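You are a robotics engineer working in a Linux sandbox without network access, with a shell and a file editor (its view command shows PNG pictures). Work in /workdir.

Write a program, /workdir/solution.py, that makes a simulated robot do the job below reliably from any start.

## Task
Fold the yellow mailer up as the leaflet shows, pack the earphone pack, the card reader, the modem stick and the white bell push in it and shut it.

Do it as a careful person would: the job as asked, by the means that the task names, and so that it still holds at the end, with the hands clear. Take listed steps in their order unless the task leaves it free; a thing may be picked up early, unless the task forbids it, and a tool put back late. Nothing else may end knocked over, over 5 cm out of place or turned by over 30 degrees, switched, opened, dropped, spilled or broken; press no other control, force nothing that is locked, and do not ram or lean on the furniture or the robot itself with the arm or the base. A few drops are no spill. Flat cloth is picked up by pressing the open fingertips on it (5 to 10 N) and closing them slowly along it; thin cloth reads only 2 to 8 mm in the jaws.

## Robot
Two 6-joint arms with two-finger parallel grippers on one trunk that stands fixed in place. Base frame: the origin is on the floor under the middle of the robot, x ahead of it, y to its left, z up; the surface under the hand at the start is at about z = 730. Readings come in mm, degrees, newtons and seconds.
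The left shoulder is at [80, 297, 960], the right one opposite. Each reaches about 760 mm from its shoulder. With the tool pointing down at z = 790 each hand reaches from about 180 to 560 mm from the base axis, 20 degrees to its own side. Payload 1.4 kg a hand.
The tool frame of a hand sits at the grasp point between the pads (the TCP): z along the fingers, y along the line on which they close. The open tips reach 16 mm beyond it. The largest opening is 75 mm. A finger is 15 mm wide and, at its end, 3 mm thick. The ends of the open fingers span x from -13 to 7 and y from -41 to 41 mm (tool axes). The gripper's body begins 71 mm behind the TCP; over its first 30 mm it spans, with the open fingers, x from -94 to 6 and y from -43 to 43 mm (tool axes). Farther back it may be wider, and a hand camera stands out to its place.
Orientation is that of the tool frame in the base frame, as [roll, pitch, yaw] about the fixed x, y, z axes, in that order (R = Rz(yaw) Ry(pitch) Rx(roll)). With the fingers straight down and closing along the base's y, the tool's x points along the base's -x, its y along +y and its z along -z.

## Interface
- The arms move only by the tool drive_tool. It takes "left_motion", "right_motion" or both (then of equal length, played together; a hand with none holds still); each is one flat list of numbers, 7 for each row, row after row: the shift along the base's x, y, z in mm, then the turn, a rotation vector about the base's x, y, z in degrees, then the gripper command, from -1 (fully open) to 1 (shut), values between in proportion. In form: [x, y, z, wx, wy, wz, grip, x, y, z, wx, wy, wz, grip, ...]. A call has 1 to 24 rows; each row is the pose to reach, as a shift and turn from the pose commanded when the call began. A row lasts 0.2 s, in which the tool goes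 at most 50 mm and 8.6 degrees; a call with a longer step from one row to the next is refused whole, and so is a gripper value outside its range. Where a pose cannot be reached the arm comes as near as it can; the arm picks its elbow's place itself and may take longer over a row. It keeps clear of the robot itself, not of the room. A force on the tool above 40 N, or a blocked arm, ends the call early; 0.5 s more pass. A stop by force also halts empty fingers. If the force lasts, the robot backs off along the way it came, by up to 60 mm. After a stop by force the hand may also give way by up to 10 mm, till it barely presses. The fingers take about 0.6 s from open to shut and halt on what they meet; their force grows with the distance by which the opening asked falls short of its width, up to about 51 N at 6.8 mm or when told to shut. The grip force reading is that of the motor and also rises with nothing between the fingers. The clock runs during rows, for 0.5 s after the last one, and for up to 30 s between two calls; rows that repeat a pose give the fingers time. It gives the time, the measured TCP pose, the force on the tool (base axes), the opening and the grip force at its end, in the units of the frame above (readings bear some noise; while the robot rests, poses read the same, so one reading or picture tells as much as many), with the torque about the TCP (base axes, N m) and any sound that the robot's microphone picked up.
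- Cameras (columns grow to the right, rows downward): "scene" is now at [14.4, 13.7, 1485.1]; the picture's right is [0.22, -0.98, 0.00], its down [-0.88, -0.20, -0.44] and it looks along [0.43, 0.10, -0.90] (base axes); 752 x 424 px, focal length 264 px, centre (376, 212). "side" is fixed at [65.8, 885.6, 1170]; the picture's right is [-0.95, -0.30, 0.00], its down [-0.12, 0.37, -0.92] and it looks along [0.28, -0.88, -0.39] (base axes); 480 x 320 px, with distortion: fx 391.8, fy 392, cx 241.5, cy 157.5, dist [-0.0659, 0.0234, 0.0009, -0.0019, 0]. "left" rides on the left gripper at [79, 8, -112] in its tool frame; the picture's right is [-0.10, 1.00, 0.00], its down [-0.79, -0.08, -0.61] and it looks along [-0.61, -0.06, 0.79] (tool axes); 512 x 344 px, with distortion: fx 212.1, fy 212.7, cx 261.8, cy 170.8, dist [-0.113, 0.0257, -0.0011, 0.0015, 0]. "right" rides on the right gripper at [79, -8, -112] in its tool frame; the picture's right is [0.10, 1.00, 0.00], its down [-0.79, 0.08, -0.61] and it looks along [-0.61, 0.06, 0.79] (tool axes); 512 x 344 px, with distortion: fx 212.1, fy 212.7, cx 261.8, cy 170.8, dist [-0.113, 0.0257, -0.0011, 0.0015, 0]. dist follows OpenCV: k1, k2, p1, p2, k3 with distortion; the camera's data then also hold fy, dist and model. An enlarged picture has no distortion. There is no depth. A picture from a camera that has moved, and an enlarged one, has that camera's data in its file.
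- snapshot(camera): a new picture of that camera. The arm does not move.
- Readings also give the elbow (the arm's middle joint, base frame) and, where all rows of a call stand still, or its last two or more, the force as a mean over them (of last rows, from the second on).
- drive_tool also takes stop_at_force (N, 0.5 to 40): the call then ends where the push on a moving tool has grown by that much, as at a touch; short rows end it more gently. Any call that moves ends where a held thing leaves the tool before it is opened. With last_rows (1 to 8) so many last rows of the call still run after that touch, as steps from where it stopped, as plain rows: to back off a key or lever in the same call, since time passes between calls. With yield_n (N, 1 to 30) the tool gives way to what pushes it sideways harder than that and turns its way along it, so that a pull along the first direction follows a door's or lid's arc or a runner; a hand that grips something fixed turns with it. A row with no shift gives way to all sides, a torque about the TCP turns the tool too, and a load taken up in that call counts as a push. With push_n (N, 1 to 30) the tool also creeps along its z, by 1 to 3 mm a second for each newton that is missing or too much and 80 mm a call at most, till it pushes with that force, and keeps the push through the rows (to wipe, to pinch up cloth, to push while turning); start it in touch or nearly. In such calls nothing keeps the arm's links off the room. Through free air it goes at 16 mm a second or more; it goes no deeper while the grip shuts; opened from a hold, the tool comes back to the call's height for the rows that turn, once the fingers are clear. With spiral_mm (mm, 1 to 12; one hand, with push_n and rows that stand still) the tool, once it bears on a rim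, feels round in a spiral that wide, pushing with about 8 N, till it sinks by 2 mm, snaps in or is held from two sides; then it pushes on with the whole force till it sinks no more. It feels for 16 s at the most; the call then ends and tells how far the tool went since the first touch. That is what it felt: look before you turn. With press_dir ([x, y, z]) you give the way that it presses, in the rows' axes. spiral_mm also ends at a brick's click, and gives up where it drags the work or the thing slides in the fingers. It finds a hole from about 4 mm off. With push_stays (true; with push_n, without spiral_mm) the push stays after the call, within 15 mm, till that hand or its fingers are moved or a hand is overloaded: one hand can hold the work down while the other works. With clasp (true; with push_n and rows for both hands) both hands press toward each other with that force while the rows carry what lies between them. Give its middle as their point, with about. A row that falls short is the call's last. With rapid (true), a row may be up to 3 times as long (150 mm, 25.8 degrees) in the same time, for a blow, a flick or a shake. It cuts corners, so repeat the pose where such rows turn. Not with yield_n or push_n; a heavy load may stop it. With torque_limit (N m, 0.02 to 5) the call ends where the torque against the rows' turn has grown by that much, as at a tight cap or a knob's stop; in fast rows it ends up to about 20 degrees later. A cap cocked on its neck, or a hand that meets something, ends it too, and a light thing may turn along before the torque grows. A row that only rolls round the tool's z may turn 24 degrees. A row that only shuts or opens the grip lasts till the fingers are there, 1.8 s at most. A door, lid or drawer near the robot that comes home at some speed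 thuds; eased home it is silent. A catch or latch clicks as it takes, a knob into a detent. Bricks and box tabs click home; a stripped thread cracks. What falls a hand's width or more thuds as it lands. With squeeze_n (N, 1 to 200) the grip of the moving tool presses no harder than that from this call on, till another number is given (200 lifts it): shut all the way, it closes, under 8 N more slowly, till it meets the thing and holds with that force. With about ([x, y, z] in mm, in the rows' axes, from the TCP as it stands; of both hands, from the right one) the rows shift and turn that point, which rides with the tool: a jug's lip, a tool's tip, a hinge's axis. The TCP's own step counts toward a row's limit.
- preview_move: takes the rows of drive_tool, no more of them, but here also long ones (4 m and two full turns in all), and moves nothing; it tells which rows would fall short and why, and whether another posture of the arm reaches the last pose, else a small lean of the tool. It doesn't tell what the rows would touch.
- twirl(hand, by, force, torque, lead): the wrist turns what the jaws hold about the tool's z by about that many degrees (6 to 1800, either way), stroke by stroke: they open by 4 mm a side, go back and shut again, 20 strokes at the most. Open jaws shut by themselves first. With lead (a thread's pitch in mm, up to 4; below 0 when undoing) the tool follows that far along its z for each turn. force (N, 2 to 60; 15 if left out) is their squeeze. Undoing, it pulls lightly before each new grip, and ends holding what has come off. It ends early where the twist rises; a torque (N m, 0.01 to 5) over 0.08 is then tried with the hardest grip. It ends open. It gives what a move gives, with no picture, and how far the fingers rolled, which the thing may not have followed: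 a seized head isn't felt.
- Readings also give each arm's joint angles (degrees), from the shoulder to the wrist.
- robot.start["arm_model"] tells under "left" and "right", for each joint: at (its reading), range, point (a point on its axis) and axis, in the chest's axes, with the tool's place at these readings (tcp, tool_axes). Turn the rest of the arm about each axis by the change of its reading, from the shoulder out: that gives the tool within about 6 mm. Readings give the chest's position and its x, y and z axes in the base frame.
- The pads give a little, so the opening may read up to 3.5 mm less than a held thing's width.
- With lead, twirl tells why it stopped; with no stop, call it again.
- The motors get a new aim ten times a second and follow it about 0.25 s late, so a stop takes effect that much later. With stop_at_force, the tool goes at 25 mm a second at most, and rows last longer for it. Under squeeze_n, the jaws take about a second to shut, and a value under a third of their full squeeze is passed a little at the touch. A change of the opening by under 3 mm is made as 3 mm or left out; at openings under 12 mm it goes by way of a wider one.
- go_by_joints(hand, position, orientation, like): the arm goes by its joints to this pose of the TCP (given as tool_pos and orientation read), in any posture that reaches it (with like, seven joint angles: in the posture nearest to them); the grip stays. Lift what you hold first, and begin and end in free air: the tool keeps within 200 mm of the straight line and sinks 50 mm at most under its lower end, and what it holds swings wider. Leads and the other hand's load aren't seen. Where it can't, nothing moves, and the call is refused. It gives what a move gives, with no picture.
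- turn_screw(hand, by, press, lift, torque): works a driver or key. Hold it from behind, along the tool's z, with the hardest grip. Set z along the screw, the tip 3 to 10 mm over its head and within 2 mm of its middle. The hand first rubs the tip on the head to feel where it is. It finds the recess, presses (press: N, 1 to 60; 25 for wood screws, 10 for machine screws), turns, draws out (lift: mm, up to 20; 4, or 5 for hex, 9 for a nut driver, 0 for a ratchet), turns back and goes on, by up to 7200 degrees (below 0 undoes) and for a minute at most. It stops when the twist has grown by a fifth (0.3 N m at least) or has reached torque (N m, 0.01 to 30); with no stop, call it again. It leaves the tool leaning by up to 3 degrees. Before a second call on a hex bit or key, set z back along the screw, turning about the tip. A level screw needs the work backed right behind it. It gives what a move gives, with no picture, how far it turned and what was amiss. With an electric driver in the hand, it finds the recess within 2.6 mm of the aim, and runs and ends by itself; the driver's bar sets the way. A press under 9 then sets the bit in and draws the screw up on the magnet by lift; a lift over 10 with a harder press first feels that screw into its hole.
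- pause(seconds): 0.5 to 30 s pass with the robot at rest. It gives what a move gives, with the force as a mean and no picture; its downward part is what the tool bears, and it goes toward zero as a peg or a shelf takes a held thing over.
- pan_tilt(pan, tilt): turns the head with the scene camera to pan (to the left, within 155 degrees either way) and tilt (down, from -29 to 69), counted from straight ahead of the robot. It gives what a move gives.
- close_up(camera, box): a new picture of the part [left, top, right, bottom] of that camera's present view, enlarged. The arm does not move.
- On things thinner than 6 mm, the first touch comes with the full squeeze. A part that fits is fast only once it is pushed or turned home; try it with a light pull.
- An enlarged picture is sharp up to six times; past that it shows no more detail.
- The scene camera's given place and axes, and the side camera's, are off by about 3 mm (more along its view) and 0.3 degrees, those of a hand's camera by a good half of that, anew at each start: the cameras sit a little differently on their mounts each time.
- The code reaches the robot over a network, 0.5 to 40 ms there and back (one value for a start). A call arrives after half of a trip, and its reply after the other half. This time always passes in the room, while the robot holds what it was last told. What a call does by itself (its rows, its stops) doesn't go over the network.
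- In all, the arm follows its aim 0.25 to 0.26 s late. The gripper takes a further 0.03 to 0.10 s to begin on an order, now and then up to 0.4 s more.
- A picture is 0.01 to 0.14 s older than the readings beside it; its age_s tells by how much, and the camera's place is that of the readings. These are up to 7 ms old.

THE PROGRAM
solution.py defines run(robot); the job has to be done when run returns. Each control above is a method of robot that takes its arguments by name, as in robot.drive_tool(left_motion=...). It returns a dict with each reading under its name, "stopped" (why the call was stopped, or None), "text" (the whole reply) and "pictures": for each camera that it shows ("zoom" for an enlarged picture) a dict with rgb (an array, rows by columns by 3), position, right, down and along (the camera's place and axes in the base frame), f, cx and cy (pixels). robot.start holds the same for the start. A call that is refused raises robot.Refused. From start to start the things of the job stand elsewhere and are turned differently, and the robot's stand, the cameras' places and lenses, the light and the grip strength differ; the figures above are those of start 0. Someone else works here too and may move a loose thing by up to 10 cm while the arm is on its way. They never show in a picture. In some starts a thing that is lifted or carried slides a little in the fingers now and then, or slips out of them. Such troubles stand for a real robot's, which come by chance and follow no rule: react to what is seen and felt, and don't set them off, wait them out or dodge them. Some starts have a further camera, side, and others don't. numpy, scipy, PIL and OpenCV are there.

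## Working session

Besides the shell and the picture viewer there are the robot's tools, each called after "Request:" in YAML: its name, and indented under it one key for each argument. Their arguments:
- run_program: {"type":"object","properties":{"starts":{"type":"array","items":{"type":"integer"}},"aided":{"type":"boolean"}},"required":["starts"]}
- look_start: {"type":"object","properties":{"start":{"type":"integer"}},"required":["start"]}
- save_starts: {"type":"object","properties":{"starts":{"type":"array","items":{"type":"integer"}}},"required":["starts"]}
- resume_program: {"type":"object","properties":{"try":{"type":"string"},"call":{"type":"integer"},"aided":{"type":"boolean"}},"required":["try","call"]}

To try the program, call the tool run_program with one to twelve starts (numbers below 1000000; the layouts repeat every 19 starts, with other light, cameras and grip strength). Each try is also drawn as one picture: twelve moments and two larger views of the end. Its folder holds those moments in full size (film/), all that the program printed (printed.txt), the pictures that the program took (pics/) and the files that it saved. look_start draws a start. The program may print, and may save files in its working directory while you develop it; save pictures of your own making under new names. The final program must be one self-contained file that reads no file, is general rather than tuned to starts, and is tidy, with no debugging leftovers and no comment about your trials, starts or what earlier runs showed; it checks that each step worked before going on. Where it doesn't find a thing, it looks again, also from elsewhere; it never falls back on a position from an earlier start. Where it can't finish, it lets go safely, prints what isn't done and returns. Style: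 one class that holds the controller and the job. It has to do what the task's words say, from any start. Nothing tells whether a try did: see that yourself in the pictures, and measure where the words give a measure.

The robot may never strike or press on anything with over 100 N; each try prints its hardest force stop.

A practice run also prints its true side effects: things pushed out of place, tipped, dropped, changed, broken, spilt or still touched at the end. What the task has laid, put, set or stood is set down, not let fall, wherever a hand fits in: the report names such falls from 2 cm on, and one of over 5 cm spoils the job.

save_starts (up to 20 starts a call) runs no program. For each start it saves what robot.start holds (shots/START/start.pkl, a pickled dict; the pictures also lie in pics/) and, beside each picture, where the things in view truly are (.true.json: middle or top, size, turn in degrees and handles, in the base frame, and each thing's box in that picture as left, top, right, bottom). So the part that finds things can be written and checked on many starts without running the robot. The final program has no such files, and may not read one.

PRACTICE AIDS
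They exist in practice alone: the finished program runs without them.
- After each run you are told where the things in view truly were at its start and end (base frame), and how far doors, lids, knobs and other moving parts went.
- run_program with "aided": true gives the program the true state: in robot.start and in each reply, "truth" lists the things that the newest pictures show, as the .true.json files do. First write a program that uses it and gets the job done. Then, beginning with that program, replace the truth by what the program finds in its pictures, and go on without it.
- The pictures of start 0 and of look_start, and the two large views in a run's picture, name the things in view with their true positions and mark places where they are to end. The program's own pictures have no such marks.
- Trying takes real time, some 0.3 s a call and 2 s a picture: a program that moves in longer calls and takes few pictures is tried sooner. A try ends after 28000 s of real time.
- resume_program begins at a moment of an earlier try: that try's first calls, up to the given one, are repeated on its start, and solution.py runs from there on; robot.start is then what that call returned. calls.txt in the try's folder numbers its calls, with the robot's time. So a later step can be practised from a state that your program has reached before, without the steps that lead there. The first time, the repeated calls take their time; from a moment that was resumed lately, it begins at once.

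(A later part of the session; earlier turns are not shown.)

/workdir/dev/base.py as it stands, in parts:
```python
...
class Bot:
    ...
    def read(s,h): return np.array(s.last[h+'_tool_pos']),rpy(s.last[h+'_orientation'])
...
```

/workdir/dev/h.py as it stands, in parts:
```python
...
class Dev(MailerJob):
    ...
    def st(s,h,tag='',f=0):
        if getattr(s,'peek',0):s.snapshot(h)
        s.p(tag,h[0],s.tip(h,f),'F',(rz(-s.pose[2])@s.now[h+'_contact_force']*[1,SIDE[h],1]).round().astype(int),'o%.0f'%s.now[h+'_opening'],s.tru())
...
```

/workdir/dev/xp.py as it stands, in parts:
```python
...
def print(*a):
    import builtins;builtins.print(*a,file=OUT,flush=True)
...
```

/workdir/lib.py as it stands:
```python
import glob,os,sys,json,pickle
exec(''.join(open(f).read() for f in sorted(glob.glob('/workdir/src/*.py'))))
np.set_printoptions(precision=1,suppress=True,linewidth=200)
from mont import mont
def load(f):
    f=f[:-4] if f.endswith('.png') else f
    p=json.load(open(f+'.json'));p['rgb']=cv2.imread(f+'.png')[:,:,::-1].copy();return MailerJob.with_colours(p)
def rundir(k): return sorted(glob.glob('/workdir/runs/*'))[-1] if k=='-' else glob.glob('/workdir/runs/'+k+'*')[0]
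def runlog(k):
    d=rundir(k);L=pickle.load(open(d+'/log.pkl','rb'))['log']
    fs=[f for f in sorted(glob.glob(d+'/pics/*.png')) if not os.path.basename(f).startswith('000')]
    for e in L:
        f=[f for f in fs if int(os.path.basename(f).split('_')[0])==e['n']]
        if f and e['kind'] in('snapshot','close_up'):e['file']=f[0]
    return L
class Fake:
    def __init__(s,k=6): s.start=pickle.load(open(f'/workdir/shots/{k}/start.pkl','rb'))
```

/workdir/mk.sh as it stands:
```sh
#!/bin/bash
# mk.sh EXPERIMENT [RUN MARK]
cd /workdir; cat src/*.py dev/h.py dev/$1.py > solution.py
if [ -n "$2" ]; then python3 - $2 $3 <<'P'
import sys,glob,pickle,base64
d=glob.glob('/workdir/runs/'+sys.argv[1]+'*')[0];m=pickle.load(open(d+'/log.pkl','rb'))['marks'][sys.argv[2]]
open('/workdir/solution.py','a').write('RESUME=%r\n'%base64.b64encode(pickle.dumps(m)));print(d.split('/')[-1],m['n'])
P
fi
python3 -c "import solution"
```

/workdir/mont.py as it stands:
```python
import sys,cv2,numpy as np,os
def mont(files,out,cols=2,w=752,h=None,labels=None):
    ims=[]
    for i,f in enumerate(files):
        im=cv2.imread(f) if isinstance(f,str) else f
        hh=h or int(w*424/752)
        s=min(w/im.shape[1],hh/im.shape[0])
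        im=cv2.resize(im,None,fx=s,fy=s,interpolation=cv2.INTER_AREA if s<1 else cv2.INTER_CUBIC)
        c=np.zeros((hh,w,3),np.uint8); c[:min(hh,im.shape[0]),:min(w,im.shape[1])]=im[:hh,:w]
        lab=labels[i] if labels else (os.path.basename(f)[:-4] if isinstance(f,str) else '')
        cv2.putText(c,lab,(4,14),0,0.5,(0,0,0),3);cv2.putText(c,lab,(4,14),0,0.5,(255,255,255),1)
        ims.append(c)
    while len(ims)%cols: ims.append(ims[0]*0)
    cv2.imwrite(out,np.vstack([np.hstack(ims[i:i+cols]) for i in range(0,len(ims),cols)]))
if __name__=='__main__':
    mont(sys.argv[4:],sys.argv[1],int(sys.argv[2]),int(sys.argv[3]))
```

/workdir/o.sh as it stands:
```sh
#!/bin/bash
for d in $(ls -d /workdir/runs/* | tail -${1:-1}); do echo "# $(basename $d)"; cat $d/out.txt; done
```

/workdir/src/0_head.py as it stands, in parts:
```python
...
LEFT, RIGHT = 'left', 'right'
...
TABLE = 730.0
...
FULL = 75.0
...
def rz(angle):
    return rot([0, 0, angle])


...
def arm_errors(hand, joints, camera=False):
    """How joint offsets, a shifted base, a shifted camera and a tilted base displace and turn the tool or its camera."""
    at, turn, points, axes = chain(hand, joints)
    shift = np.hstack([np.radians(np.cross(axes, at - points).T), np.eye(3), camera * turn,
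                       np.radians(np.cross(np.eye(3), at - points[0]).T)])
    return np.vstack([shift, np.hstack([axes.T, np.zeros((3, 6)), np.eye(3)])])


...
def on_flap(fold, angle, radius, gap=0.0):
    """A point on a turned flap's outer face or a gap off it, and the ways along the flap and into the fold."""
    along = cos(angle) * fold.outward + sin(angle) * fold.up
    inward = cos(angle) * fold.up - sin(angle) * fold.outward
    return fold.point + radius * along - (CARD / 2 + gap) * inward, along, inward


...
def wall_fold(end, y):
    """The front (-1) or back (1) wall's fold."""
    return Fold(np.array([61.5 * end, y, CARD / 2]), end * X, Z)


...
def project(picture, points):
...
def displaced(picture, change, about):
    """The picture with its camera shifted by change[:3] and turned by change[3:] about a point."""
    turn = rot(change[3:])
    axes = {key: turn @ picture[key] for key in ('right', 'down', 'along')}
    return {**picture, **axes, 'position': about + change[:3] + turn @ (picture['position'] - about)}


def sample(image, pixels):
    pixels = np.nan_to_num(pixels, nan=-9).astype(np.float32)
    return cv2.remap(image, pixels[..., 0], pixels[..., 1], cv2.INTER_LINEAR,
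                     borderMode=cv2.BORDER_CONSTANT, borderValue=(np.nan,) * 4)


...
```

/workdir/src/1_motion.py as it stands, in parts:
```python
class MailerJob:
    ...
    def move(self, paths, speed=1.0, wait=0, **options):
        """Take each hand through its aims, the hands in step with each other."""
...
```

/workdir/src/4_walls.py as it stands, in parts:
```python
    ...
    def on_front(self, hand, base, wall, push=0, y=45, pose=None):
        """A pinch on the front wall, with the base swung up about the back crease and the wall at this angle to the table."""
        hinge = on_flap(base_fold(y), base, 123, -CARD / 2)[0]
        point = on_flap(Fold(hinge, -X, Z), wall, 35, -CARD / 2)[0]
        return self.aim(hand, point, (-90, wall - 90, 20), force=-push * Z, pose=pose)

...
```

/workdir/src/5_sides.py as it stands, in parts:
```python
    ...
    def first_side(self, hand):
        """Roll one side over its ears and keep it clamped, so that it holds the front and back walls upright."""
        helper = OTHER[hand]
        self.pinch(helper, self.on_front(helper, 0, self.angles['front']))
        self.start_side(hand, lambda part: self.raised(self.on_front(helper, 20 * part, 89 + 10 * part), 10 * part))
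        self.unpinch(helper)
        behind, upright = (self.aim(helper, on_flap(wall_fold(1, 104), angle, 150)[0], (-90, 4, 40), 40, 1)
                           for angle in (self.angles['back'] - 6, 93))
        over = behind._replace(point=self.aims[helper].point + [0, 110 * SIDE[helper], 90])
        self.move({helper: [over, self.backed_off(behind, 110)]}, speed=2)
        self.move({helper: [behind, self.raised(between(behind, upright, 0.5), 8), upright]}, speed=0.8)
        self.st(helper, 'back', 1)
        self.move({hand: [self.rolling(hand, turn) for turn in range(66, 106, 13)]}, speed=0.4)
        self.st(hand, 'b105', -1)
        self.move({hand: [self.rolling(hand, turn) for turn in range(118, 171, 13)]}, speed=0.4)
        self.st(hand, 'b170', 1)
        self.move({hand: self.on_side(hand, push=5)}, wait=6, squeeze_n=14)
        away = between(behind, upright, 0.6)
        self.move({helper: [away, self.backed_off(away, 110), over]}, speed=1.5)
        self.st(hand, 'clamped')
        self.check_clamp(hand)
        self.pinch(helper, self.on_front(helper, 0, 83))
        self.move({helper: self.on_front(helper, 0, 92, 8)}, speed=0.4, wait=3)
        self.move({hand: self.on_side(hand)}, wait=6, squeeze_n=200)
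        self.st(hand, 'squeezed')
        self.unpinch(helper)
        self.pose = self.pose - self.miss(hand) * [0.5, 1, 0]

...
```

Request:
resume_program:
  try: "059_start4"
  call: 219
  aided: true

```text
start 4: the program ran to its end; ended at 389 s after 42 calls; force stops 0; side effects: none; picture: runs/060_start4/film.png
truly, at the start (base frame, mm): yellow mailer middle [409.0, -74.0, 731.0], turned -95.0 degrees; earphone pack middle [264.0, -315.0, 738.0], turned -105.0 degrees; yellow mailer inside top [413.0, -74.0, 733.0], turned -95.0 degrees; card reader middle [438.0, -457.0, 738.0], turned -132.0 degrees; modem stick middle [370.0, 271.0, 738.0], turned -105.0 degrees; white bell push middle [521.0, 169.0, 739.0], turned 97.0 degrees; yellow mailer left front ear middle [328.0, 56.0, 731.0], turned to -0.0 degrees (shut 90.0, open 0.0); yellow mailer left wall top middle [423.0, 91.0, 731.0], turned to 0.0 degrees (shut 90.0, open 0.0); yellow mailer left outer wall middle [420.0, 56.0, 731.0], turned to 0.0 degrees (shut 90.0, open 0.0); yellow mailer left inner wall middle [425.0, 125.0, 731.0], turned to 0.0 degrees (shut 90.0, open 0.0); yellow mailer front wall middle [317.0, -66.0, 731.0], turned to 0.0 degrees (shut 90.0, open 0.0); yellow mailer right front ear middle [308.0, -188.0, 731.0], turned to -0.0 degrees (shut 90.0, open 0.0); yellow mailer left back ear middle [511.0, 41.0, 731.0], turned to 0.0 degrees (shut 90.0, open 0.0); yellow mailer right wall top middle [396.0, -238.0, 731.0], turned to 0.0 degrees (shut 90.0, open 0.0); yellow mailer right inner wall middle [393.0, -272.0, 731.0], turned to 0.0 degrees (shut 90.0, open 0.0); yellow mailer right outer wall middle [399.0, -203.0, 731.0], turned to 0.0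 degrees (shut 90.0, open 0.0)
truly, at the end (base frame, mm): yellow mailer middle [376.0, 67.0, 731.0], turned -94.0 degrees; earphone pack middle [264.0, -315.0, 738.0], turned -105.0 degrees; yellow mailer inside top [380.0, 67.0, 733.0], turned -94.0 degrees; card reader middle [438.0, -457.0, 738.0], turned -132.0 degrees; modem stick middle [370.0, 246.0, 738.0], turned -110.0 degrees; white bell push middle [536.0, 180.0, 739.0], turned 123.0 degrees; yellow mailer left wall top middle [385.0, 204.0, 784.0], turned to 41.5 degrees (shut 90.0, open 0.0); yellow mailer left inner wall middle [383.0, 175.0, 799.0], turned to 65.7 degrees (shut 90.0, open 0.0); yellow mailer left outer wall middle [384.0, 185.0, 756.0], turned to 51.2 degrees (shut 90.0, open 0.0); yellow mailer left front ear middle [343.0, 165.0, 766.0], turned to 87.7 degrees (shut 90.0, open 0.0); yellow mailer left lid wing middle [466.0, 171.0, 853.0], turned to -1.0 degrees (shut 90.0, open 0.0); yellow mailer left back ear middle [424.0, 160.0, 767.0], turned to 87.5 degrees (shut 90.0, open 0.0); yellow mailer right inner wall middle [362.0, -132.0, 733.0], turned to 0.9 degrees (shut 90.0, open 0.0); yellow mailer right wall top middle [364.0, -98.0, 732.0], turned to 0.8 degrees (shut 90.0, open 0.0); yellow mailer front wall middle [309.0, 71.0, 762.0], turned to 81.2 degrees (shut 90.0, open 0.0); yellow mailer tuck flap middle [466.0, 61.0, 940.0], turned to 0.5 degrees (shut 90.0, open 0.0)
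truly, parts that move: yellow mailer left front ear turns from 90 (shut) to 0 (open) degrees: -0 at the start, -5.3 to 158.8 on the way, 87.7 at the end; yellow mailer left wall top turns from 90 (shut) to 0 (open) degrees: 0 at the start, -0.2 to 77.1 on the way, 41.5 at the end; yellow mailer left outer wall turns from 90 (shut) to 0 (open) degrees: 0 at the start, -1.6 to 90.5 on the way, 51.2 at the end; yellow mailer left inner wall turns from 90 (shut) to 0 (open) degrees: 0 at the start, 0 to 111 on the way, 65.7 at the end; yellow mailer front wall turns from 90 (shut) to 0 (open) degrees: 0 at the start, 0 to 137.3 on the way, 81.2 at the end; yellow mailer right front ear turns from 90 (shut) to 0 (open) degrees: -0 at the start, -5.3 to 162.5 on the way, 95.3 at the end; yellow mailer left back ear turns from 90 (shut) to 0 (open) degrees: 0 at the start, -1 to 152.4 on the way, 87.5 at the end; yellow mailer right wall top turns from 90 (shut) to 0 (open) degrees: 0 at the start, -0.2 to 0.8 on the way, 0.8 at the end
```

```bash
cd /workdir && ./o.sh | cut -c1-170
```

```text
# 060_start4
224 lifted r [-47.3  43.6  87.2] F [-5  3  0] o2 M[382, 7, 757],1,t25 ba=62 fr=74
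229 down r [-64.1  49.4  34.9] F [-4  5 14] o2 M[380, -1, 732],0,t0 fr=89 lin=6 lou=12 lto=7
231 up l [ 15.5 100.7 112.1] F [-1  2  1] o70 M[380, -1, 732],0,t0 fr=89 lin=6 lou=86 lto=7
233 b54 l [14.8 59.9 92.8] F [-1  3 -1] o62 M[380, -1, 732],0,t0 fr=89 lin=14 lou=90 lto=46
239 back r [ 57.9 104.3 148.9] F [ 8 -1  0] o40 M[378, -8, 731],-1,t0 ba=87 lin=10 lou=90 lto=46 li=8
241 b105 l [14.1 43.5 50.3] F [-3  4  4] o53 M[378, -13, 731],-1,t0 ba=87 fr=82 lin=43 lou=90 lto=77 li=8
243 b170 l [13.1 94.4 15.2] F [-1 -1  5] o19 M[376, -7, 731],-1,t0 ba=86 fr=83 lin=94 lou=89 lto=77 li=8
246 clamped l [13.1 92.4 15.3] F [ 1 -2  1] o9 M[377, -4, 732],0,t0 ba=86 fr=83 lin=110 lou=90 lto=70 li=8
252 squeezed l [13.8 93.5 15.8] F [-2  2 -4] o9 M[378, -2, 732],0,t0 ba=86 fr=91 lin=110 lou=90 lto=70
253 STOP None ['row 1 (row 1: the arm would meet the other arm; short by 24.0 mm and 4.0 degrees)']
253 rolling the side walls: a pose was out of reach
254 STOP None ['row 1 (row 1: the arm would meet the other arm; short by 9.0 mm and 1.0 degrees)']
261 look [374.1  66.5  -3.7] M[376, 67, 731],-4,t0 fr=81 lin=66 lou=51 lto=42 rin=1 rto=1
261 UNFINISHED rolling the side walls did not work
261 end t=389 real=119
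```

```bash
cd /workdir && python3 - <<'E'
p='src/5_sides.py';s=open(p).read()
s=s.replace("on_flap(wall_fold(1, 104), angle, 150)[0]","on_flap(wall_fold(1, 104), angle, 130)[0]").replace("(self.angles['back'] - 6, 93))","(56, 97))")
s=s.replace("""self.on_front(helper, 0, 83))""","""self.on_front(helper, 0, 83, 0, 66))""").replace("self.on_front(helper, 0, 92, 8)}","self.on_front(helper, 0, 92, 8, 66)}")
open(p,'w').write(s)
E
./mk.sh s2 059_start4 s2
```

```text
059_start4 219
```

Request:
resume_program:
  try: "059_start4"
  call: 219
  aided: true

```text
start 4: the program ran to its end; ended at 438 s after 78 calls; force stops 0; side effects: none; picture: runs/061_start4/film.png
truly, at the start (base frame, mm): yellow mailer middle [409.0, -74.0, 731.0], turned -95.0 degrees; earphone pack middle [264.0, -315.0, 738.0], turned -105.0 degrees; yellow mailer inside top [413.0, -74.0, 733.0], turned -95.0 degrees; card reader middle [438.0, -457.0, 738.0], turned -132.0 degrees; modem stick middle [370.0, 271.0, 738.0], turned -105.0 degrees; white bell push middle [521.0, 169.0, 739.0], turned 97.0 degrees; yellow mailer left front ear middle [328.0, 56.0, 731.0], turned to -0.0 degrees (shut 90.0, open 0.0); yellow mailer left wall top middle [423.0, 91.0, 731.0], turned to 0.0 degrees (shut 90.0, open 0.0); yellow mailer left outer wall middle [420.0, 56.0, 731.0], turned to 0.0 degrees (shut 90.0, open 0.0); yellow mailer left inner wall middle [425.0, 125.0, 731.0], turned to 0.0 degrees (shut 90.0, open 0.0); yellow mailer front wall middle [317.0, -66.0, 731.0], turned to 0.0 degrees (shut 90.0, open 0.0); yellow mailer right front ear middle [308.0, -188.0, 731.0], turned to -0.0 degrees (shut 90.0, open 0.0); yellow mailer left back ear middle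 [511.0, 41.0, 731.0], turned to 0.0 degrees (shut 90.0, open 0.0); yellow mailer right wall top middle [396.0, -238.0, 731.0], turned to 0.0 degrees (shut 90.0, open 0.0); yellow mailer right inner wall middle [393.0, -272.0, 731.0], turned to 0.0 degrees (shut 90.0, open 0.0); yellow mailer right outer wall middle [399.0, -203.0, 731.0], turned to 0.0 degrees (shut 90.0, open 0.0)
truly, at the end (base frame, mm): yellow mailer middle [364.0, 43.0, 731.0], turned -88.0 degrees; earphone pack middle [264.0, -315.0, 738.0], turned -105.0 degrees; yellow mailer inside top [368.0, 43.0, 733.0], turned -88.0 degrees; card reader middle [438.0, -457.0, 738.0], turned -132.0 degrees; modem stick middle [369.0, 243.0, 738.0], turned -107.0 degrees; white bell push middle [536.0, 180.0, 739.0], turned 123.0 degrees; yellow mailer left wall top middle [360.0, 180.0, 784.0], turned to 40.9 degrees (shut 90.0, open 0.0); yellow mailer left lid wing middle [419.0, 155.0, 855.0], turned to -1.0 degrees (shut 90.0, open 0.0); yellow mailer left inner wall middle [361.0, 151.0, 799.0], turned to 66.8 degrees (shut 90.0, open 0.0); yellow mailer left outer wall middle [361.0, 161.0, 756.0], turned to 51.2 degrees (shut 90.0, open 0.0); yellow mailer left front ear middle [328.0, 137.0, 761.0], turned to 89.2 degrees (shut 90.0, open 0.0); yellow mailer left back ear middle [396.0, 139.0, 763.0], turned to 89.0 degrees (shut 90.0, open 0.0); yellow mailer right lid wing middle [425.0, -66.0, 855.0], turned to 0.2 degrees (shut 90.0, open 0.0); yellow mailer right wall top middle [367.0, -52.0, 795.0], turned to 80.4 degrees (shut 90.0, open 0.0); yellow mailer tuck flap middle [414.0, 44.0, 942.0], turned to -1.2 degrees (shut 90.0, open 0.0); yellow mailer right front ear middle [333.0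, -53.0, 761.0], turned to 89.6 degrees (shut 90.0, open 0.0)
truly, parts that move: yellow mailer left front ear turns from 90 (shut) to 0 (open) degrees: -0 at the start, -0 to 94.6 on the way, 89.2 at the end; yellow mailer left wall top turns from 90 (shut) to 0 (open) degrees: 0 at the start, -0.2 to 76.4 on the way, 40.9 at the end; yellow mailer left outer wall turns from 90 (shut) to 0 (open) degrees: 0 at the start, 0 to 90.5 on the way, 51.2 at the end; yellow mailer left inner wall turns from 90 (shut) to 0 (open) degrees: 0 at the start, 0 to 111.9 on the way, 66.8 at the end; yellow mailer front wall turns from 90 (shut) to 0 (open) degrees: 0 at the start, 0 to 91.2 on the way, 91.1 at the end; yellow mailer right front ear turns from 90 (shut) to 0 (open) degrees: -0 at the start, -0 to 95.7 on the way, 89.6 at the end; yellow mailer left back ear turns from 90 (shut) to 0 (open) degrees: 0 at the start, 0 to 97.9 on the way, 89 at the end; yellow mailer right wall top turns from 90 (shut) to 0 (open) degrees: 0 at the start, -0.2 to 83.1 on the way, 80.4 at the end
```

```bash
cd /workdir && ./o.sh | cut -c1-170
```

```text
# 061_start4
224 lifted r [-47.6  44.2  87. ] F [-5  3  1] o2 M[381, 5, 758],1,t25 ba=62 fr=73
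229 down r [-64.7  49.4  34.2] F [-2  4 13] o2 M[379, -2, 732],0,t0 fr=89 lin=6 lou=12 lto=7
231 up l [ 15.8 100.6 112.5] F [-1  2  0] o70 M[379, -2, 732],0,t0 fr=89 lin=6 lou=85 lto=7
233 b54 l [14.6 59.8 92.7] F [-1  3 -4] o62 M[379, -2, 731],0,t0 fr=89 lin=13 lou=90 lto=46
239 back r [ 51.7 104.  129.5] F [ 7 -2 -1] o40 M[376, -8, 731],-1,t0 ba=89 lin=9 lou=90 lto=46 li=8
241 b105 l [13.3 42.5 50.2] F [-2  2  4] o53 M[375, -14, 731],-2,t0 ba=88 lin=44 lou=90 lto=76 li=8
243 b170 l [12.4 97.7 12.6] F [ 1 -2  3] o19 M[373, -4, 731],-2,t0 ba=86 fr=83 lin=96 lou=89 lto=75 li=8
246 clamped l [11.  94.3 13.1] F [ 3 -2  2] o8 M[374, -2, 731],-1,t0 ba=88 fr=83 lin=110 lou=90 lto=70 li=8
252 squeezed l [12.4 96.1 13.9] F [-3  2 -5] o8 M[376, 0, 732],0,t0 ba=88 fr=91 lin=110 lou=90 lto=70
255 == first t=382 M[379, -1, 732],1,t0 ba=88 fr=91 lin=111 lou=90 lto=69
257 lifted l [11.5 99.4 32.3] F [ 2 -4 -4] o8 M[374, 3, 755],1,t3 ba=87 fr=91 lin=111 lou=90 lto=69
262 down l [13.2 96.2 11.9] F [-1  3 14] o9 M[378, 1, 733],1,t1 ba=87 fr=91 lin=111 lou=90 lto=69 rin=6 rou=12 rto=7
264 up r [ 15.3  99.7 111.6] F [0 2 4] o70 M[378, 1, 733],1,t1 lin=111 lou=90 lto=69 rin=6 rou=87 rto=7
266 b54 r [16.3 60.6 91.1] F [ 0  3 -2] o62 M[379, 1, 732],1,t0 lin=111 lou=90 lto=69 rin=13 rou=90 rto=50
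268 b170 r [14.9 78.4 20.8] F [-5  1 12] o21 M[380, 2, 731],2,t0 lin=111 lou=90 lto=69 rin=82 rou=90 rto=83
269 STOP stopped in row 1 (right hand): the held thing left the tool; the commanded pose is no []
270 HEARD click, click
272 squeezed r [17.4 94.5 16.4] F [-2  1 11] o8 M[381, 3, 731],2,t0 lin=111 lou=90 lto=69 rin=100 rou=90 rto=80
273 == second t=406 M[381, 3, 731],2,t0 lin=111 lou=90 lto=69 rin=100 rou=90 rto=80
277 seat 4 l [22.1 96.3 12.3] F [-2  2 13] o8 M[382, 1, 732],2,t0 lin=109 lou=90 lto=72 rin=100 rou=90 rto=80
281 seat 10 l [20.5 95.9 11.4] F [-3  2 20] o8 M[381, 1, 731],2,t0 lin=109 lou=90 lto=71 rin=100 rou=90 rto=80
285 seat 14 l [20.2 94.8 11.4] F [-2  2 25] o8 M[381, 0, 732],2,t0 lin=112 lou=90 lto=68 rin=100 rou=90 rto=80
289 seat 18 l [17.6 95.8  7.6] F [-2  3 28] o8 M[381, -1, 731],1,t0 lin=110 lou=90 lto=70 rin=100 rou=90 rto=80
297 look [362.1  42.5   2.3] M[364, 43, 731],2,t0 fl=-1 lin=67 lou=51 lto=41 rto=80
297 UNFINISHED rolling the side walls did not work
297 end t=438 real=250
```

```bash
cd /workdir && cat > /tmp/a.py <<'E'
exec(open('lib.py').read())
L=runlog('061')
for e in L:
    if e['truth']:
        d={t['name'][14:]:t.get('now') for t in e['truth'] if 'now' in t}
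        if e['n']>255: print(e['n'],{k:v for k,v in d.items() if k in('front wall','back wall','left front ear','left back ear')},e['now']['left_opening'])
L=runlog('059_start4')
ims=[]
for e in L:
    if e.get('file') and e['camera'] in('left',) and e['n']<31:
        p=load(e['file']);h='left';now=e['now'];j=np.delete(now[h+'_joint angles'],2)
        arm=L[35]['arm'][h];p=displaced(p,arm_errors(h,j,True)@arm,np.array(now[h+'_tool_pos']))
        pose=L[30]['pose']
        for (x0,x1,y0,y1) in((-60,60,75,115),(-60,60,210,250)):
            g=np.stack([*np.meshgrid(np.arange(x0,x1,.2),np.arange(y0,y1,.2)),np.full((200,600),3.)],-1)
            im=np.nan_to_num(sample(p['rgb'].astype(np.float32),project(p,g@rz(pose[2]).T+[*pose[:2],TABLE])))
            ims.append(im)
cv2.imwrite('v/a.png',np.vstack([np.hstack(ims[i:i+2]) for i in (0,2,6,8,10)])[:,:,::-1])
E
python3 /tmp/a.py; cat runs/049_start6/out.txt | cut -c1-170
```

```text
256 {'left front ear': 89.6, 'left back ear': 89.6, 'front wall': 91.2, 'back wall': 87.4} 8.5
257 {'left front ear': 89.6, 'left back ear': 89.6, 'front wall': 91.2, 'back wall': 87.4} 8.5
258 {'left front ear': 89.6, 'left back ear': 89.6, 'front wall': 91.1, 'back wall': 87.4} 8.5
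259 {'left front ear': 89.6, 'left back ear': 89.6, 'front wall': 91.1, 'back wall': 87.4} 8.5
260 {'left front ear': 89.8, 'left back ear': 89.8, 'front wall': 91.1, 'back wall': 87.4} 8.5
261 {'left front ear': 89.8, 'left back ear': 89.8, 'front wall': 91.1, 'back wall': 87.4} 8.7
262 {'left front ear': 89.8, 'left back ear': 89.8, 'front wall': 91.1, 'back wall': 87.4} 8.7
263 {'left front ear': 89.6, 'left back ear': 89.6} 8.5
264 {'left front ear': 89.6, 'left back ear': 89.6} 8.5
265 {'left front ear': 89.6, 'left back ear': 89.6} 8.5
266 {'left front ear': 89.6, 'left back ear': 89.6} 8.5
267 {'left front ear': 89.6, 'left back ear': 89.6} 8.5
268 {'left front ear': 89.6, 'left back ear': 89.6} 8.5
269 {'left front ear': 89.6, 'left back ear': 89.6} 8.5
270 {'left front ear': 89.6, 'left back ear': 89.6} 8.5
271 {'left front ear': 89.6, 'left back ear': 89.6} 8.5
272 {'left front ear': 89.6, 'left back ear': 89.6} 8.5
273 {'left front ear': 89.6, 'left back ear': 89.6} 8.5
274 {'left front ear': 89.5, 'left back ear': 89.6} 17.7
275 {'left front ear': 89.5, 'left back ear': 89.6} 17.7
276 {'left front ear': 89.8, 'left back ear': 89.8} 8.5
277 {'left front ear': 89.8, 'left back ear': 89.8} 8.5
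278 {'left front ear': 89.6, 'left back ear': 89.6} 18.8
279 {'left front ear': 89.6, 'left back ear': 89.6} 18.8
280 {'left front ear': 89.6, 'left back ear': 89.6} 8.5
281 {'left front ear': 89.6, 'left back ear': 89.6} 8.5
282 {'left front ear': 89.6, 'left back ear': 89.6} 18.6
283 {'left front ear': 89.6, 'left back ear': 89.6} 18.8
284 {'left front ear': 89.8, 'left back ear': 89.8} 8.5
285 {'left front ear': 89.8, 'left back ear': 89.8} 8.5
286 {'left front ear': 89.6, 'left back ear': 89.6} 18.6
287 {'left front ear': 89.6, 'left back ear': 89.6} 18.8
288 {'left front ear': 89.6, 'left back ear': 89.6} 8.5
289 {'left front ear': 89.6, 'left back ear': 89.6} 8.5
290 {'left front ear': 89.6, 'left back ear': 89.6} 8.4
291 {'left front ear': 89.6, 'left back ear': 89.6} 8.2
292 {'left front ear': 89.5, 'left back ear': 89.5} 30.4
293 {'left front ear': 89.4, 'left back ear': 89.4} 29.7
294 {'left front ear': 89.2, 'left back ear': 89.0} 74.7
295 {'left front ear': 89.2, 'left back ear': 89.0} 74.7
296 {'left front ear': 89.2, 'left back ear': 89.0} 74.7
297 {'left front ear': 89.2, 'left back ear': 89.0} 74.7
201 press4 l [23.9 91.8 13.9] F [-2  1 12] o18 M[357, 0, 731],-1,t0 ba=90 lin=103 lou=90 lto=68 lwi=1 rin=97 rou=90 rto=83
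203 sq l [24.3 94.8 13.7] F [-3  0 12] o9 M[357, 0, 731],-1,t0 ba=89 lin=104 lou=90 lto=77 lwi=1 rin=97 rou=90 rto=84
205 HEARD click, click
206 press10 l [20.1 96.2 10.4] F [-3  2 20] o19 M[357, 0, 731],-1,t0 ba=89 fr=89 lin=92 lou=90 lto=88 rin=97 rou=90 rto=84
208 sq l [20.1 95.  10.5] F [-4  2 20] o9 M[357, -1, 731],-1,t0 ba=89 fr=89 lin=91 lou=90 lto=90 rin=97 rou=90 rto=84
211 press16 l [16.5 97.1  9.3] F [-3  3 27] o19 M[357, -1, 731],-1,t0 ba=89 fr=89 lin=90 lou=90 lto=89 rin=97 rou=90 rto=84
213 sq l [16.3 96.1  8.8] F [-4  3 26] o9 M[357, 0, 731],-1,t0 ba=89 fr=89 lin=90 lou=90 lto=90 rin=97 rou=90 rto=84
216 open l [22.2 94.9 22.4] F [-1 -1 -3] o31 M[365, 1, 731],-1,t0 lin=91 lou=90 lto=89 rin=96 rou=90 rto=83
221 look [366.9  -1.4  -1.6] back=89 front=89 left back ear=90 left front ear=90 left inner=91 left outer=90 left top=89 lid=1 right back ear=90 right front ear=90 right 
221 == box t=337 M[365, 1, 731],-1,t0 lin=91 lou=90 lto=89 rin=96 rou=90 rto=83
221 end t=337 real=63Traceback (most recent call last):
  File "/tmp/a.py", line 12, in <module>
    arm=L[35]['arm'][h];p=displaced(p,arm_errors(h,j,True)@arm,np.array(now[h+'_tool_pos']))
        ~~~~~^^^^^^^
KeyError: 'arm'
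```

View /workdir/v/a.png

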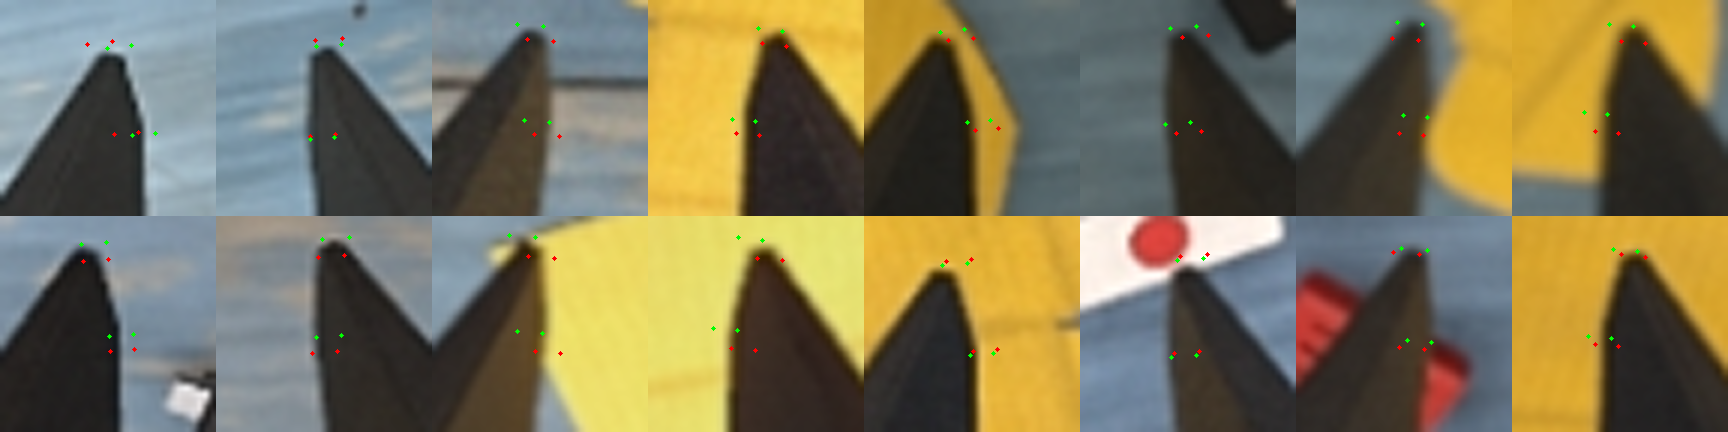

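```bash
cd /workdir && cat > /tmp/a.py <<'E'
exec(open('lib.py').read())
L=runlog('059_start4');M=pickle.load(open(rundir('059_start4')+'/log.pkl','rb'))['marks']['s0']
ims=[]
for e in L:
    if e.get('file') and e['camera'] in('left',) and e['n']<31:
        p=load(e['file']);h='left';now=e['now'];j=np.delete(now[h+'_joint angles'],2)
        arm=M['arm'][h];p=displaced(p,arm_errors(h,j,True)@arm,np.array(now[h+'_tool_pos']))
        pose=M['pose']
        for (x0,x1,y0,y1) in((-60,60,80,110),(-60,60,215,245)):
            g=np.stack([*np.meshgrid(np.arange(x0,x1,.2),np.arange(y0,y1,.2)),np.full((150,600),3.)],-1)
            im=np.nan_to_num(sample(p['rgb'].astype(np.float32),project(p,g@rz(pose[2]).T+[*pose[:2],TABLE])))
            im[::25,::10]=(255,0,0)
            ims.append(im)
cv2.imwrite('v/a.png',np.vstack([np.hstack(ims[i:i+2]) for i in (0,2,6,8)])[:,:,::-1].astype(np.uint8))
E
python3 /tmp/a.py
```

```text
(no output)
```

View /workdir/v/a.png

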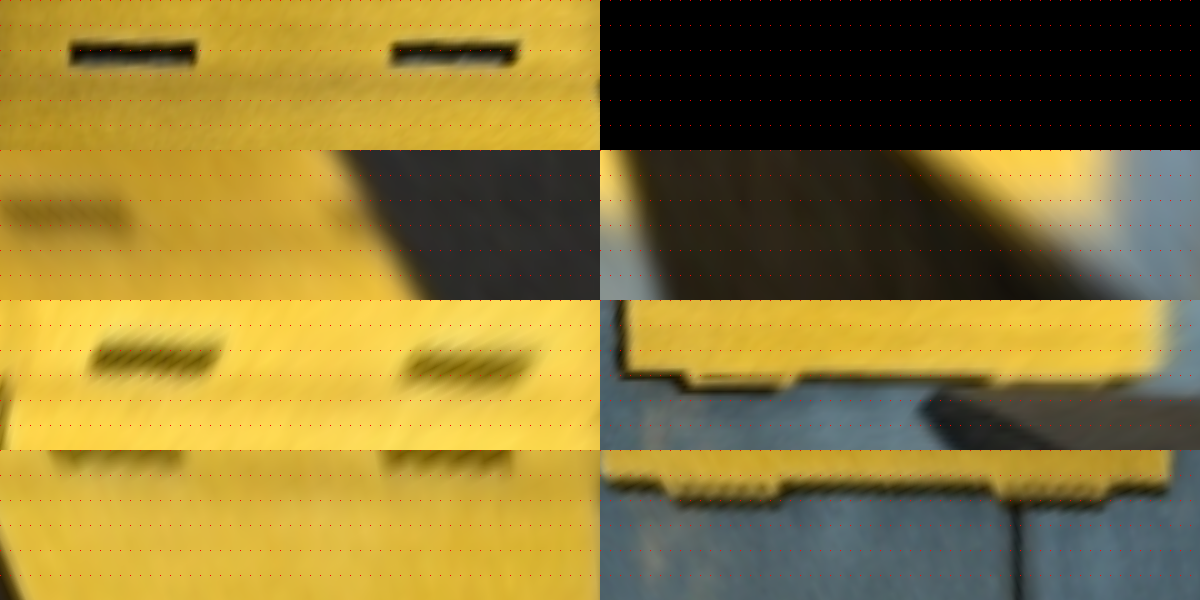

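```bash
cd /workdir
cat > dev/s3.py <<'E'
def experiment(s):
    s.mute=('ear','wing');s.peek=1;h=LEFT
    def aim(opening, push, height=11):
        return s.aim(h, (25, 95.5, height), (0, 0, 42), opening, force=-push * Z)
    s.move({h: [aim(0, 0, 22), aim(16, 0, 18)]}, wait=3);s.st(h,'open')
    s.move({h: aim(16, 8)}, speed=0.3, wait=2);s.st(h,'press')
    for o,p in((12.5,8),(9.3,8),(9.3,12),(6,12),(14,12)):
        s.move({h: aim(o, p)}, wait=4);s.st(h,'o%.1f %.1f g%.0f'%(o,s.now['left_opening'],s.now['left_grasp_force']))
    h=RIGHT
    for o,p in((13,4),(13,8),(13,12)):
        s.move({h: aim(o, p)}, wait=4);s.st(h,'o%.1f'%o)
E
./mk.sh s3 061 second
```

```text
061_start4 273
```

Request:
resume_program:
  try: "061_start4"
  call: 273
  aided: true

```text
start 4: the program ran to its end; ended at 424 s after 21 calls; force stops 0; side effects: spares box left side is still touched; spares box right roll is still touched; spares box left roll is still touched; picture: runs/062_start4/film.png
truly, at the start (base frame, mm): yellow mailer middle [409.0, -74.0, 731.0], turned -95.0 degrees; earphone pack middle [264.0, -315.0, 738.0], turned -105.0 degrees; yellow mailer inside top [413.0, -74.0, 733.0], turned -95.0 degrees; card reader middle [438.0, -457.0, 738.0], turned -132.0 degrees; modem stick middle [370.0, 271.0, 738.0], turned -105.0 degrees; white bell push middle [521.0, 169.0, 739.0], turned 97.0 degrees; yellow mailer left front ear middle [328.0, 56.0, 731.0], turned to -0.0 degrees (shut 90.0, open 0.0); yellow mailer left wall top middle [423.0, 91.0, 731.0], turned to 0.0 degrees (shut 90.0, open 0.0); yellow mailer left outer wall middle [420.0, 56.0, 731.0], turned to 0.0 degrees (shut 90.0, open 0.0); yellow mailer left inner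 wall middle [425.0, 125.0, 731.0], turned to 0.0 degrees (shut 90.0, open 0.0); yellow mailer front wall middle [317.0, -66.0, 731.0], turned to 0.0 degrees (shut 90.0, open 0.0); yellow mailer right front ear middle [308.0, -188.0, 731.0], turned to -0.0 degrees (shut 90.0, open 0.0); yellow mailer left back ear middle [511.0, 41.0, 731.0], turned to 0.0 degrees (shut 90.0, open 0.0); yellow mailer right wall top middle [396.0, -238.0, 731.0], turned to 0.0 degrees (shut 90.0, open 0.0); yellow mailer right inner wall middle [393.0, -272.0, 731.0], turned to 0.0 degrees (shut 90.0, open 0.0); yellow mailer right outer wall middle [399.0, -203.0, 731.0], turned to 0.0 degrees (shut 90.0, open 0.0)
truly, at the end (base frame, mm): yellow mailer middle [381.0, 1.0, 731.0], turned -88.0 degrees; earphone pack middle [264.0, -315.0, 738.0], turned -105.0 degrees; yellow mailer inside top [385.0, 1.0, 733.0], turned -88.0 degrees; card reader middle [438.0, -457.0, 738.0], turned -132.0 degrees; modem stick middle [369.0, 243.0, 738.0], turned -107.0 degrees; white bell push middle [536.0, 180.0, 739.0], turned 123.0 degrees; yellow mailer left inner wall middle [378.0, 93.0, 764.0], turned to 94.5 degrees (shut 90.0, open 0.0); yellow mailer left outer wall middle [378.0, 99.0, 763.0], turned to 90.2 degrees (shut 90.0, open 0.0); yellow mailer right outer wall middle [384.0, -97.0, 763.0], turned to 90.4 degrees (shut 90.0, open 0.0); yellow mailer right inner wall middle [384.0, -90.0, 763.0], turned to 89.7 degrees (shut 90.0, open 0.0); yellow mailer right front ear middle [350.0, -95.0, 761.0], turned to 90.1 degrees (shut 90.0, open 0.0); yellow mailer left back ear middle [412.0, 97.0, 762.0], turned to 89.8 degrees (shut 90.0, open 0.0); yellow mailer left front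 ear middle [344.0, 95.0, 761.0], turned to 89.9 degrees (shut 90.0, open 0.0); yellow mailer left wall top middle [378.0, 96.0, 795.0], turned to 85.9 degrees (shut 90.0, open 0.0); yellow mailer right back ear middle [418.0, -93.0, 762.0], turned to 90.1 degrees (shut 90.0, open 0.0); yellow mailer right wall top middle [384.0, -93.0, 795.0], turned to 89.6 degrees (shut 90.0, open 0.0)
truly, parts that move: yellow mailer left front ear turns from 90 (shut) to 0 (open) degrees: -0 at the start, -0 to 94.6 on the way, 89.9 at the end; yellow mailer left wall top turns from 90 (shut) to 0 (open) degrees: 0 at the start, -0.2 to 85.9 on the way, 85.9 at the end; yellow mailer left outer wall turns from 90 (shut) to 0 (open) degrees: 0 at the start, 0 to 90.5 on the way, 90.2 at the end; yellow mailer left inner wall turns from 90 (shut) to 0 (open) degrees: 0 at the start, 0 to 111.2 on the way, 94.5 at the end; yellow mailer front wall turns from 90 (shut) to 0 (open) degrees: 0 at the start, 0 to 91.2 on the way, 91.1 at the end; yellow mailer right front ear turns from 90 (shut) to 0 (open) degrees: -0 at the start, -0 to 95.7 on the way, 90.1 at the end; yellow mailer left back ear turns from 90 (shut) to 0 (open) degrees: 0 at the start, 0 to 97.9 on the way, 89.8 at the end; yellow mailer right wall top turns from 90 (shut) to 0 (open) degrees: 0 at the start, -0.2 to 89.6 on the way, 89.6 at the end
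```

```bash
cd /workdir && ./o.sh | cut -c1-170
```

```text
# 062_start4
275 open l [22.6 95.2 15.3] F [-3  1  1] o16 M[381, 3, 732],2,t0 lin=106 lou=90 lto=68 rin=100 rou=90 rto=80
277 press l [20.1 95.6 11.7] F [-3  3 16] o16 M[381, 3, 732],2,t0 lin=103 lou=90 lto=71 rin=100 rou=90 rto=80
279 o12.5 13.9 g13 l [20.2 96.  11.7] F [-3  2 19] o14 M[381, 3, 732],2,t0 lin=105 lou=90 lto=70 rin=100 rou=90 rto=80
281 o9.3 10.7 g16 l [20.  97.  11.8] F [-3  4 18] o11 M[381, 2, 732],2,t0 lin=109 lou=90 lto=69 rin=100 rou=90 rto=80
282 STOP stopped in row 3 (left hand): the held thing left the tool; the commanded pose is now []
282 HEARD click, click
284 o9.3 8.5 g56 l [19.  96.3 10.3] F [-3  4 21] o8 M[381, 2, 732],2,t0 lin=100 lou=90 lto=80 rin=100 rou=90 rto=80
286 o6.0 8.8 g24 l [19.1 96.4 10.5] F [-2  2 20] o9 M[381, 2, 731],2,t0 lin=100 lou=90 lto=81 rin=100 rou=90 rto=80
288 o14.0 13.9 g0 l [19.9 94.9 10.3] F [-1  2 17] o14 M[381, 2, 731],2,t0 lin=96 lou=90 lto=84 rin=100 rou=90 rto=80
290 o13.0 r [16.4 96.4  9.9] F [-3  2 13] o13 M[381, 1, 731],2,t0 lin=95 lou=90 lto=85 rin=93 rou=90 rto=86
292 o13.0 r [15.7 96.4  9. ] F [-4  3 17] o13 M[381, 1, 731],2,t0 lin=95 lou=90 lto=86 rin=90 rou=90 rto=90
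294 o13.0 r [15.  95.9  8.7] F [-3  1 22] o13 M[381, 1, 731],2,t0 lin=94 lou=90 lto=86 rin=90 rou=90 rto=90
294 end t=424 real=44
```

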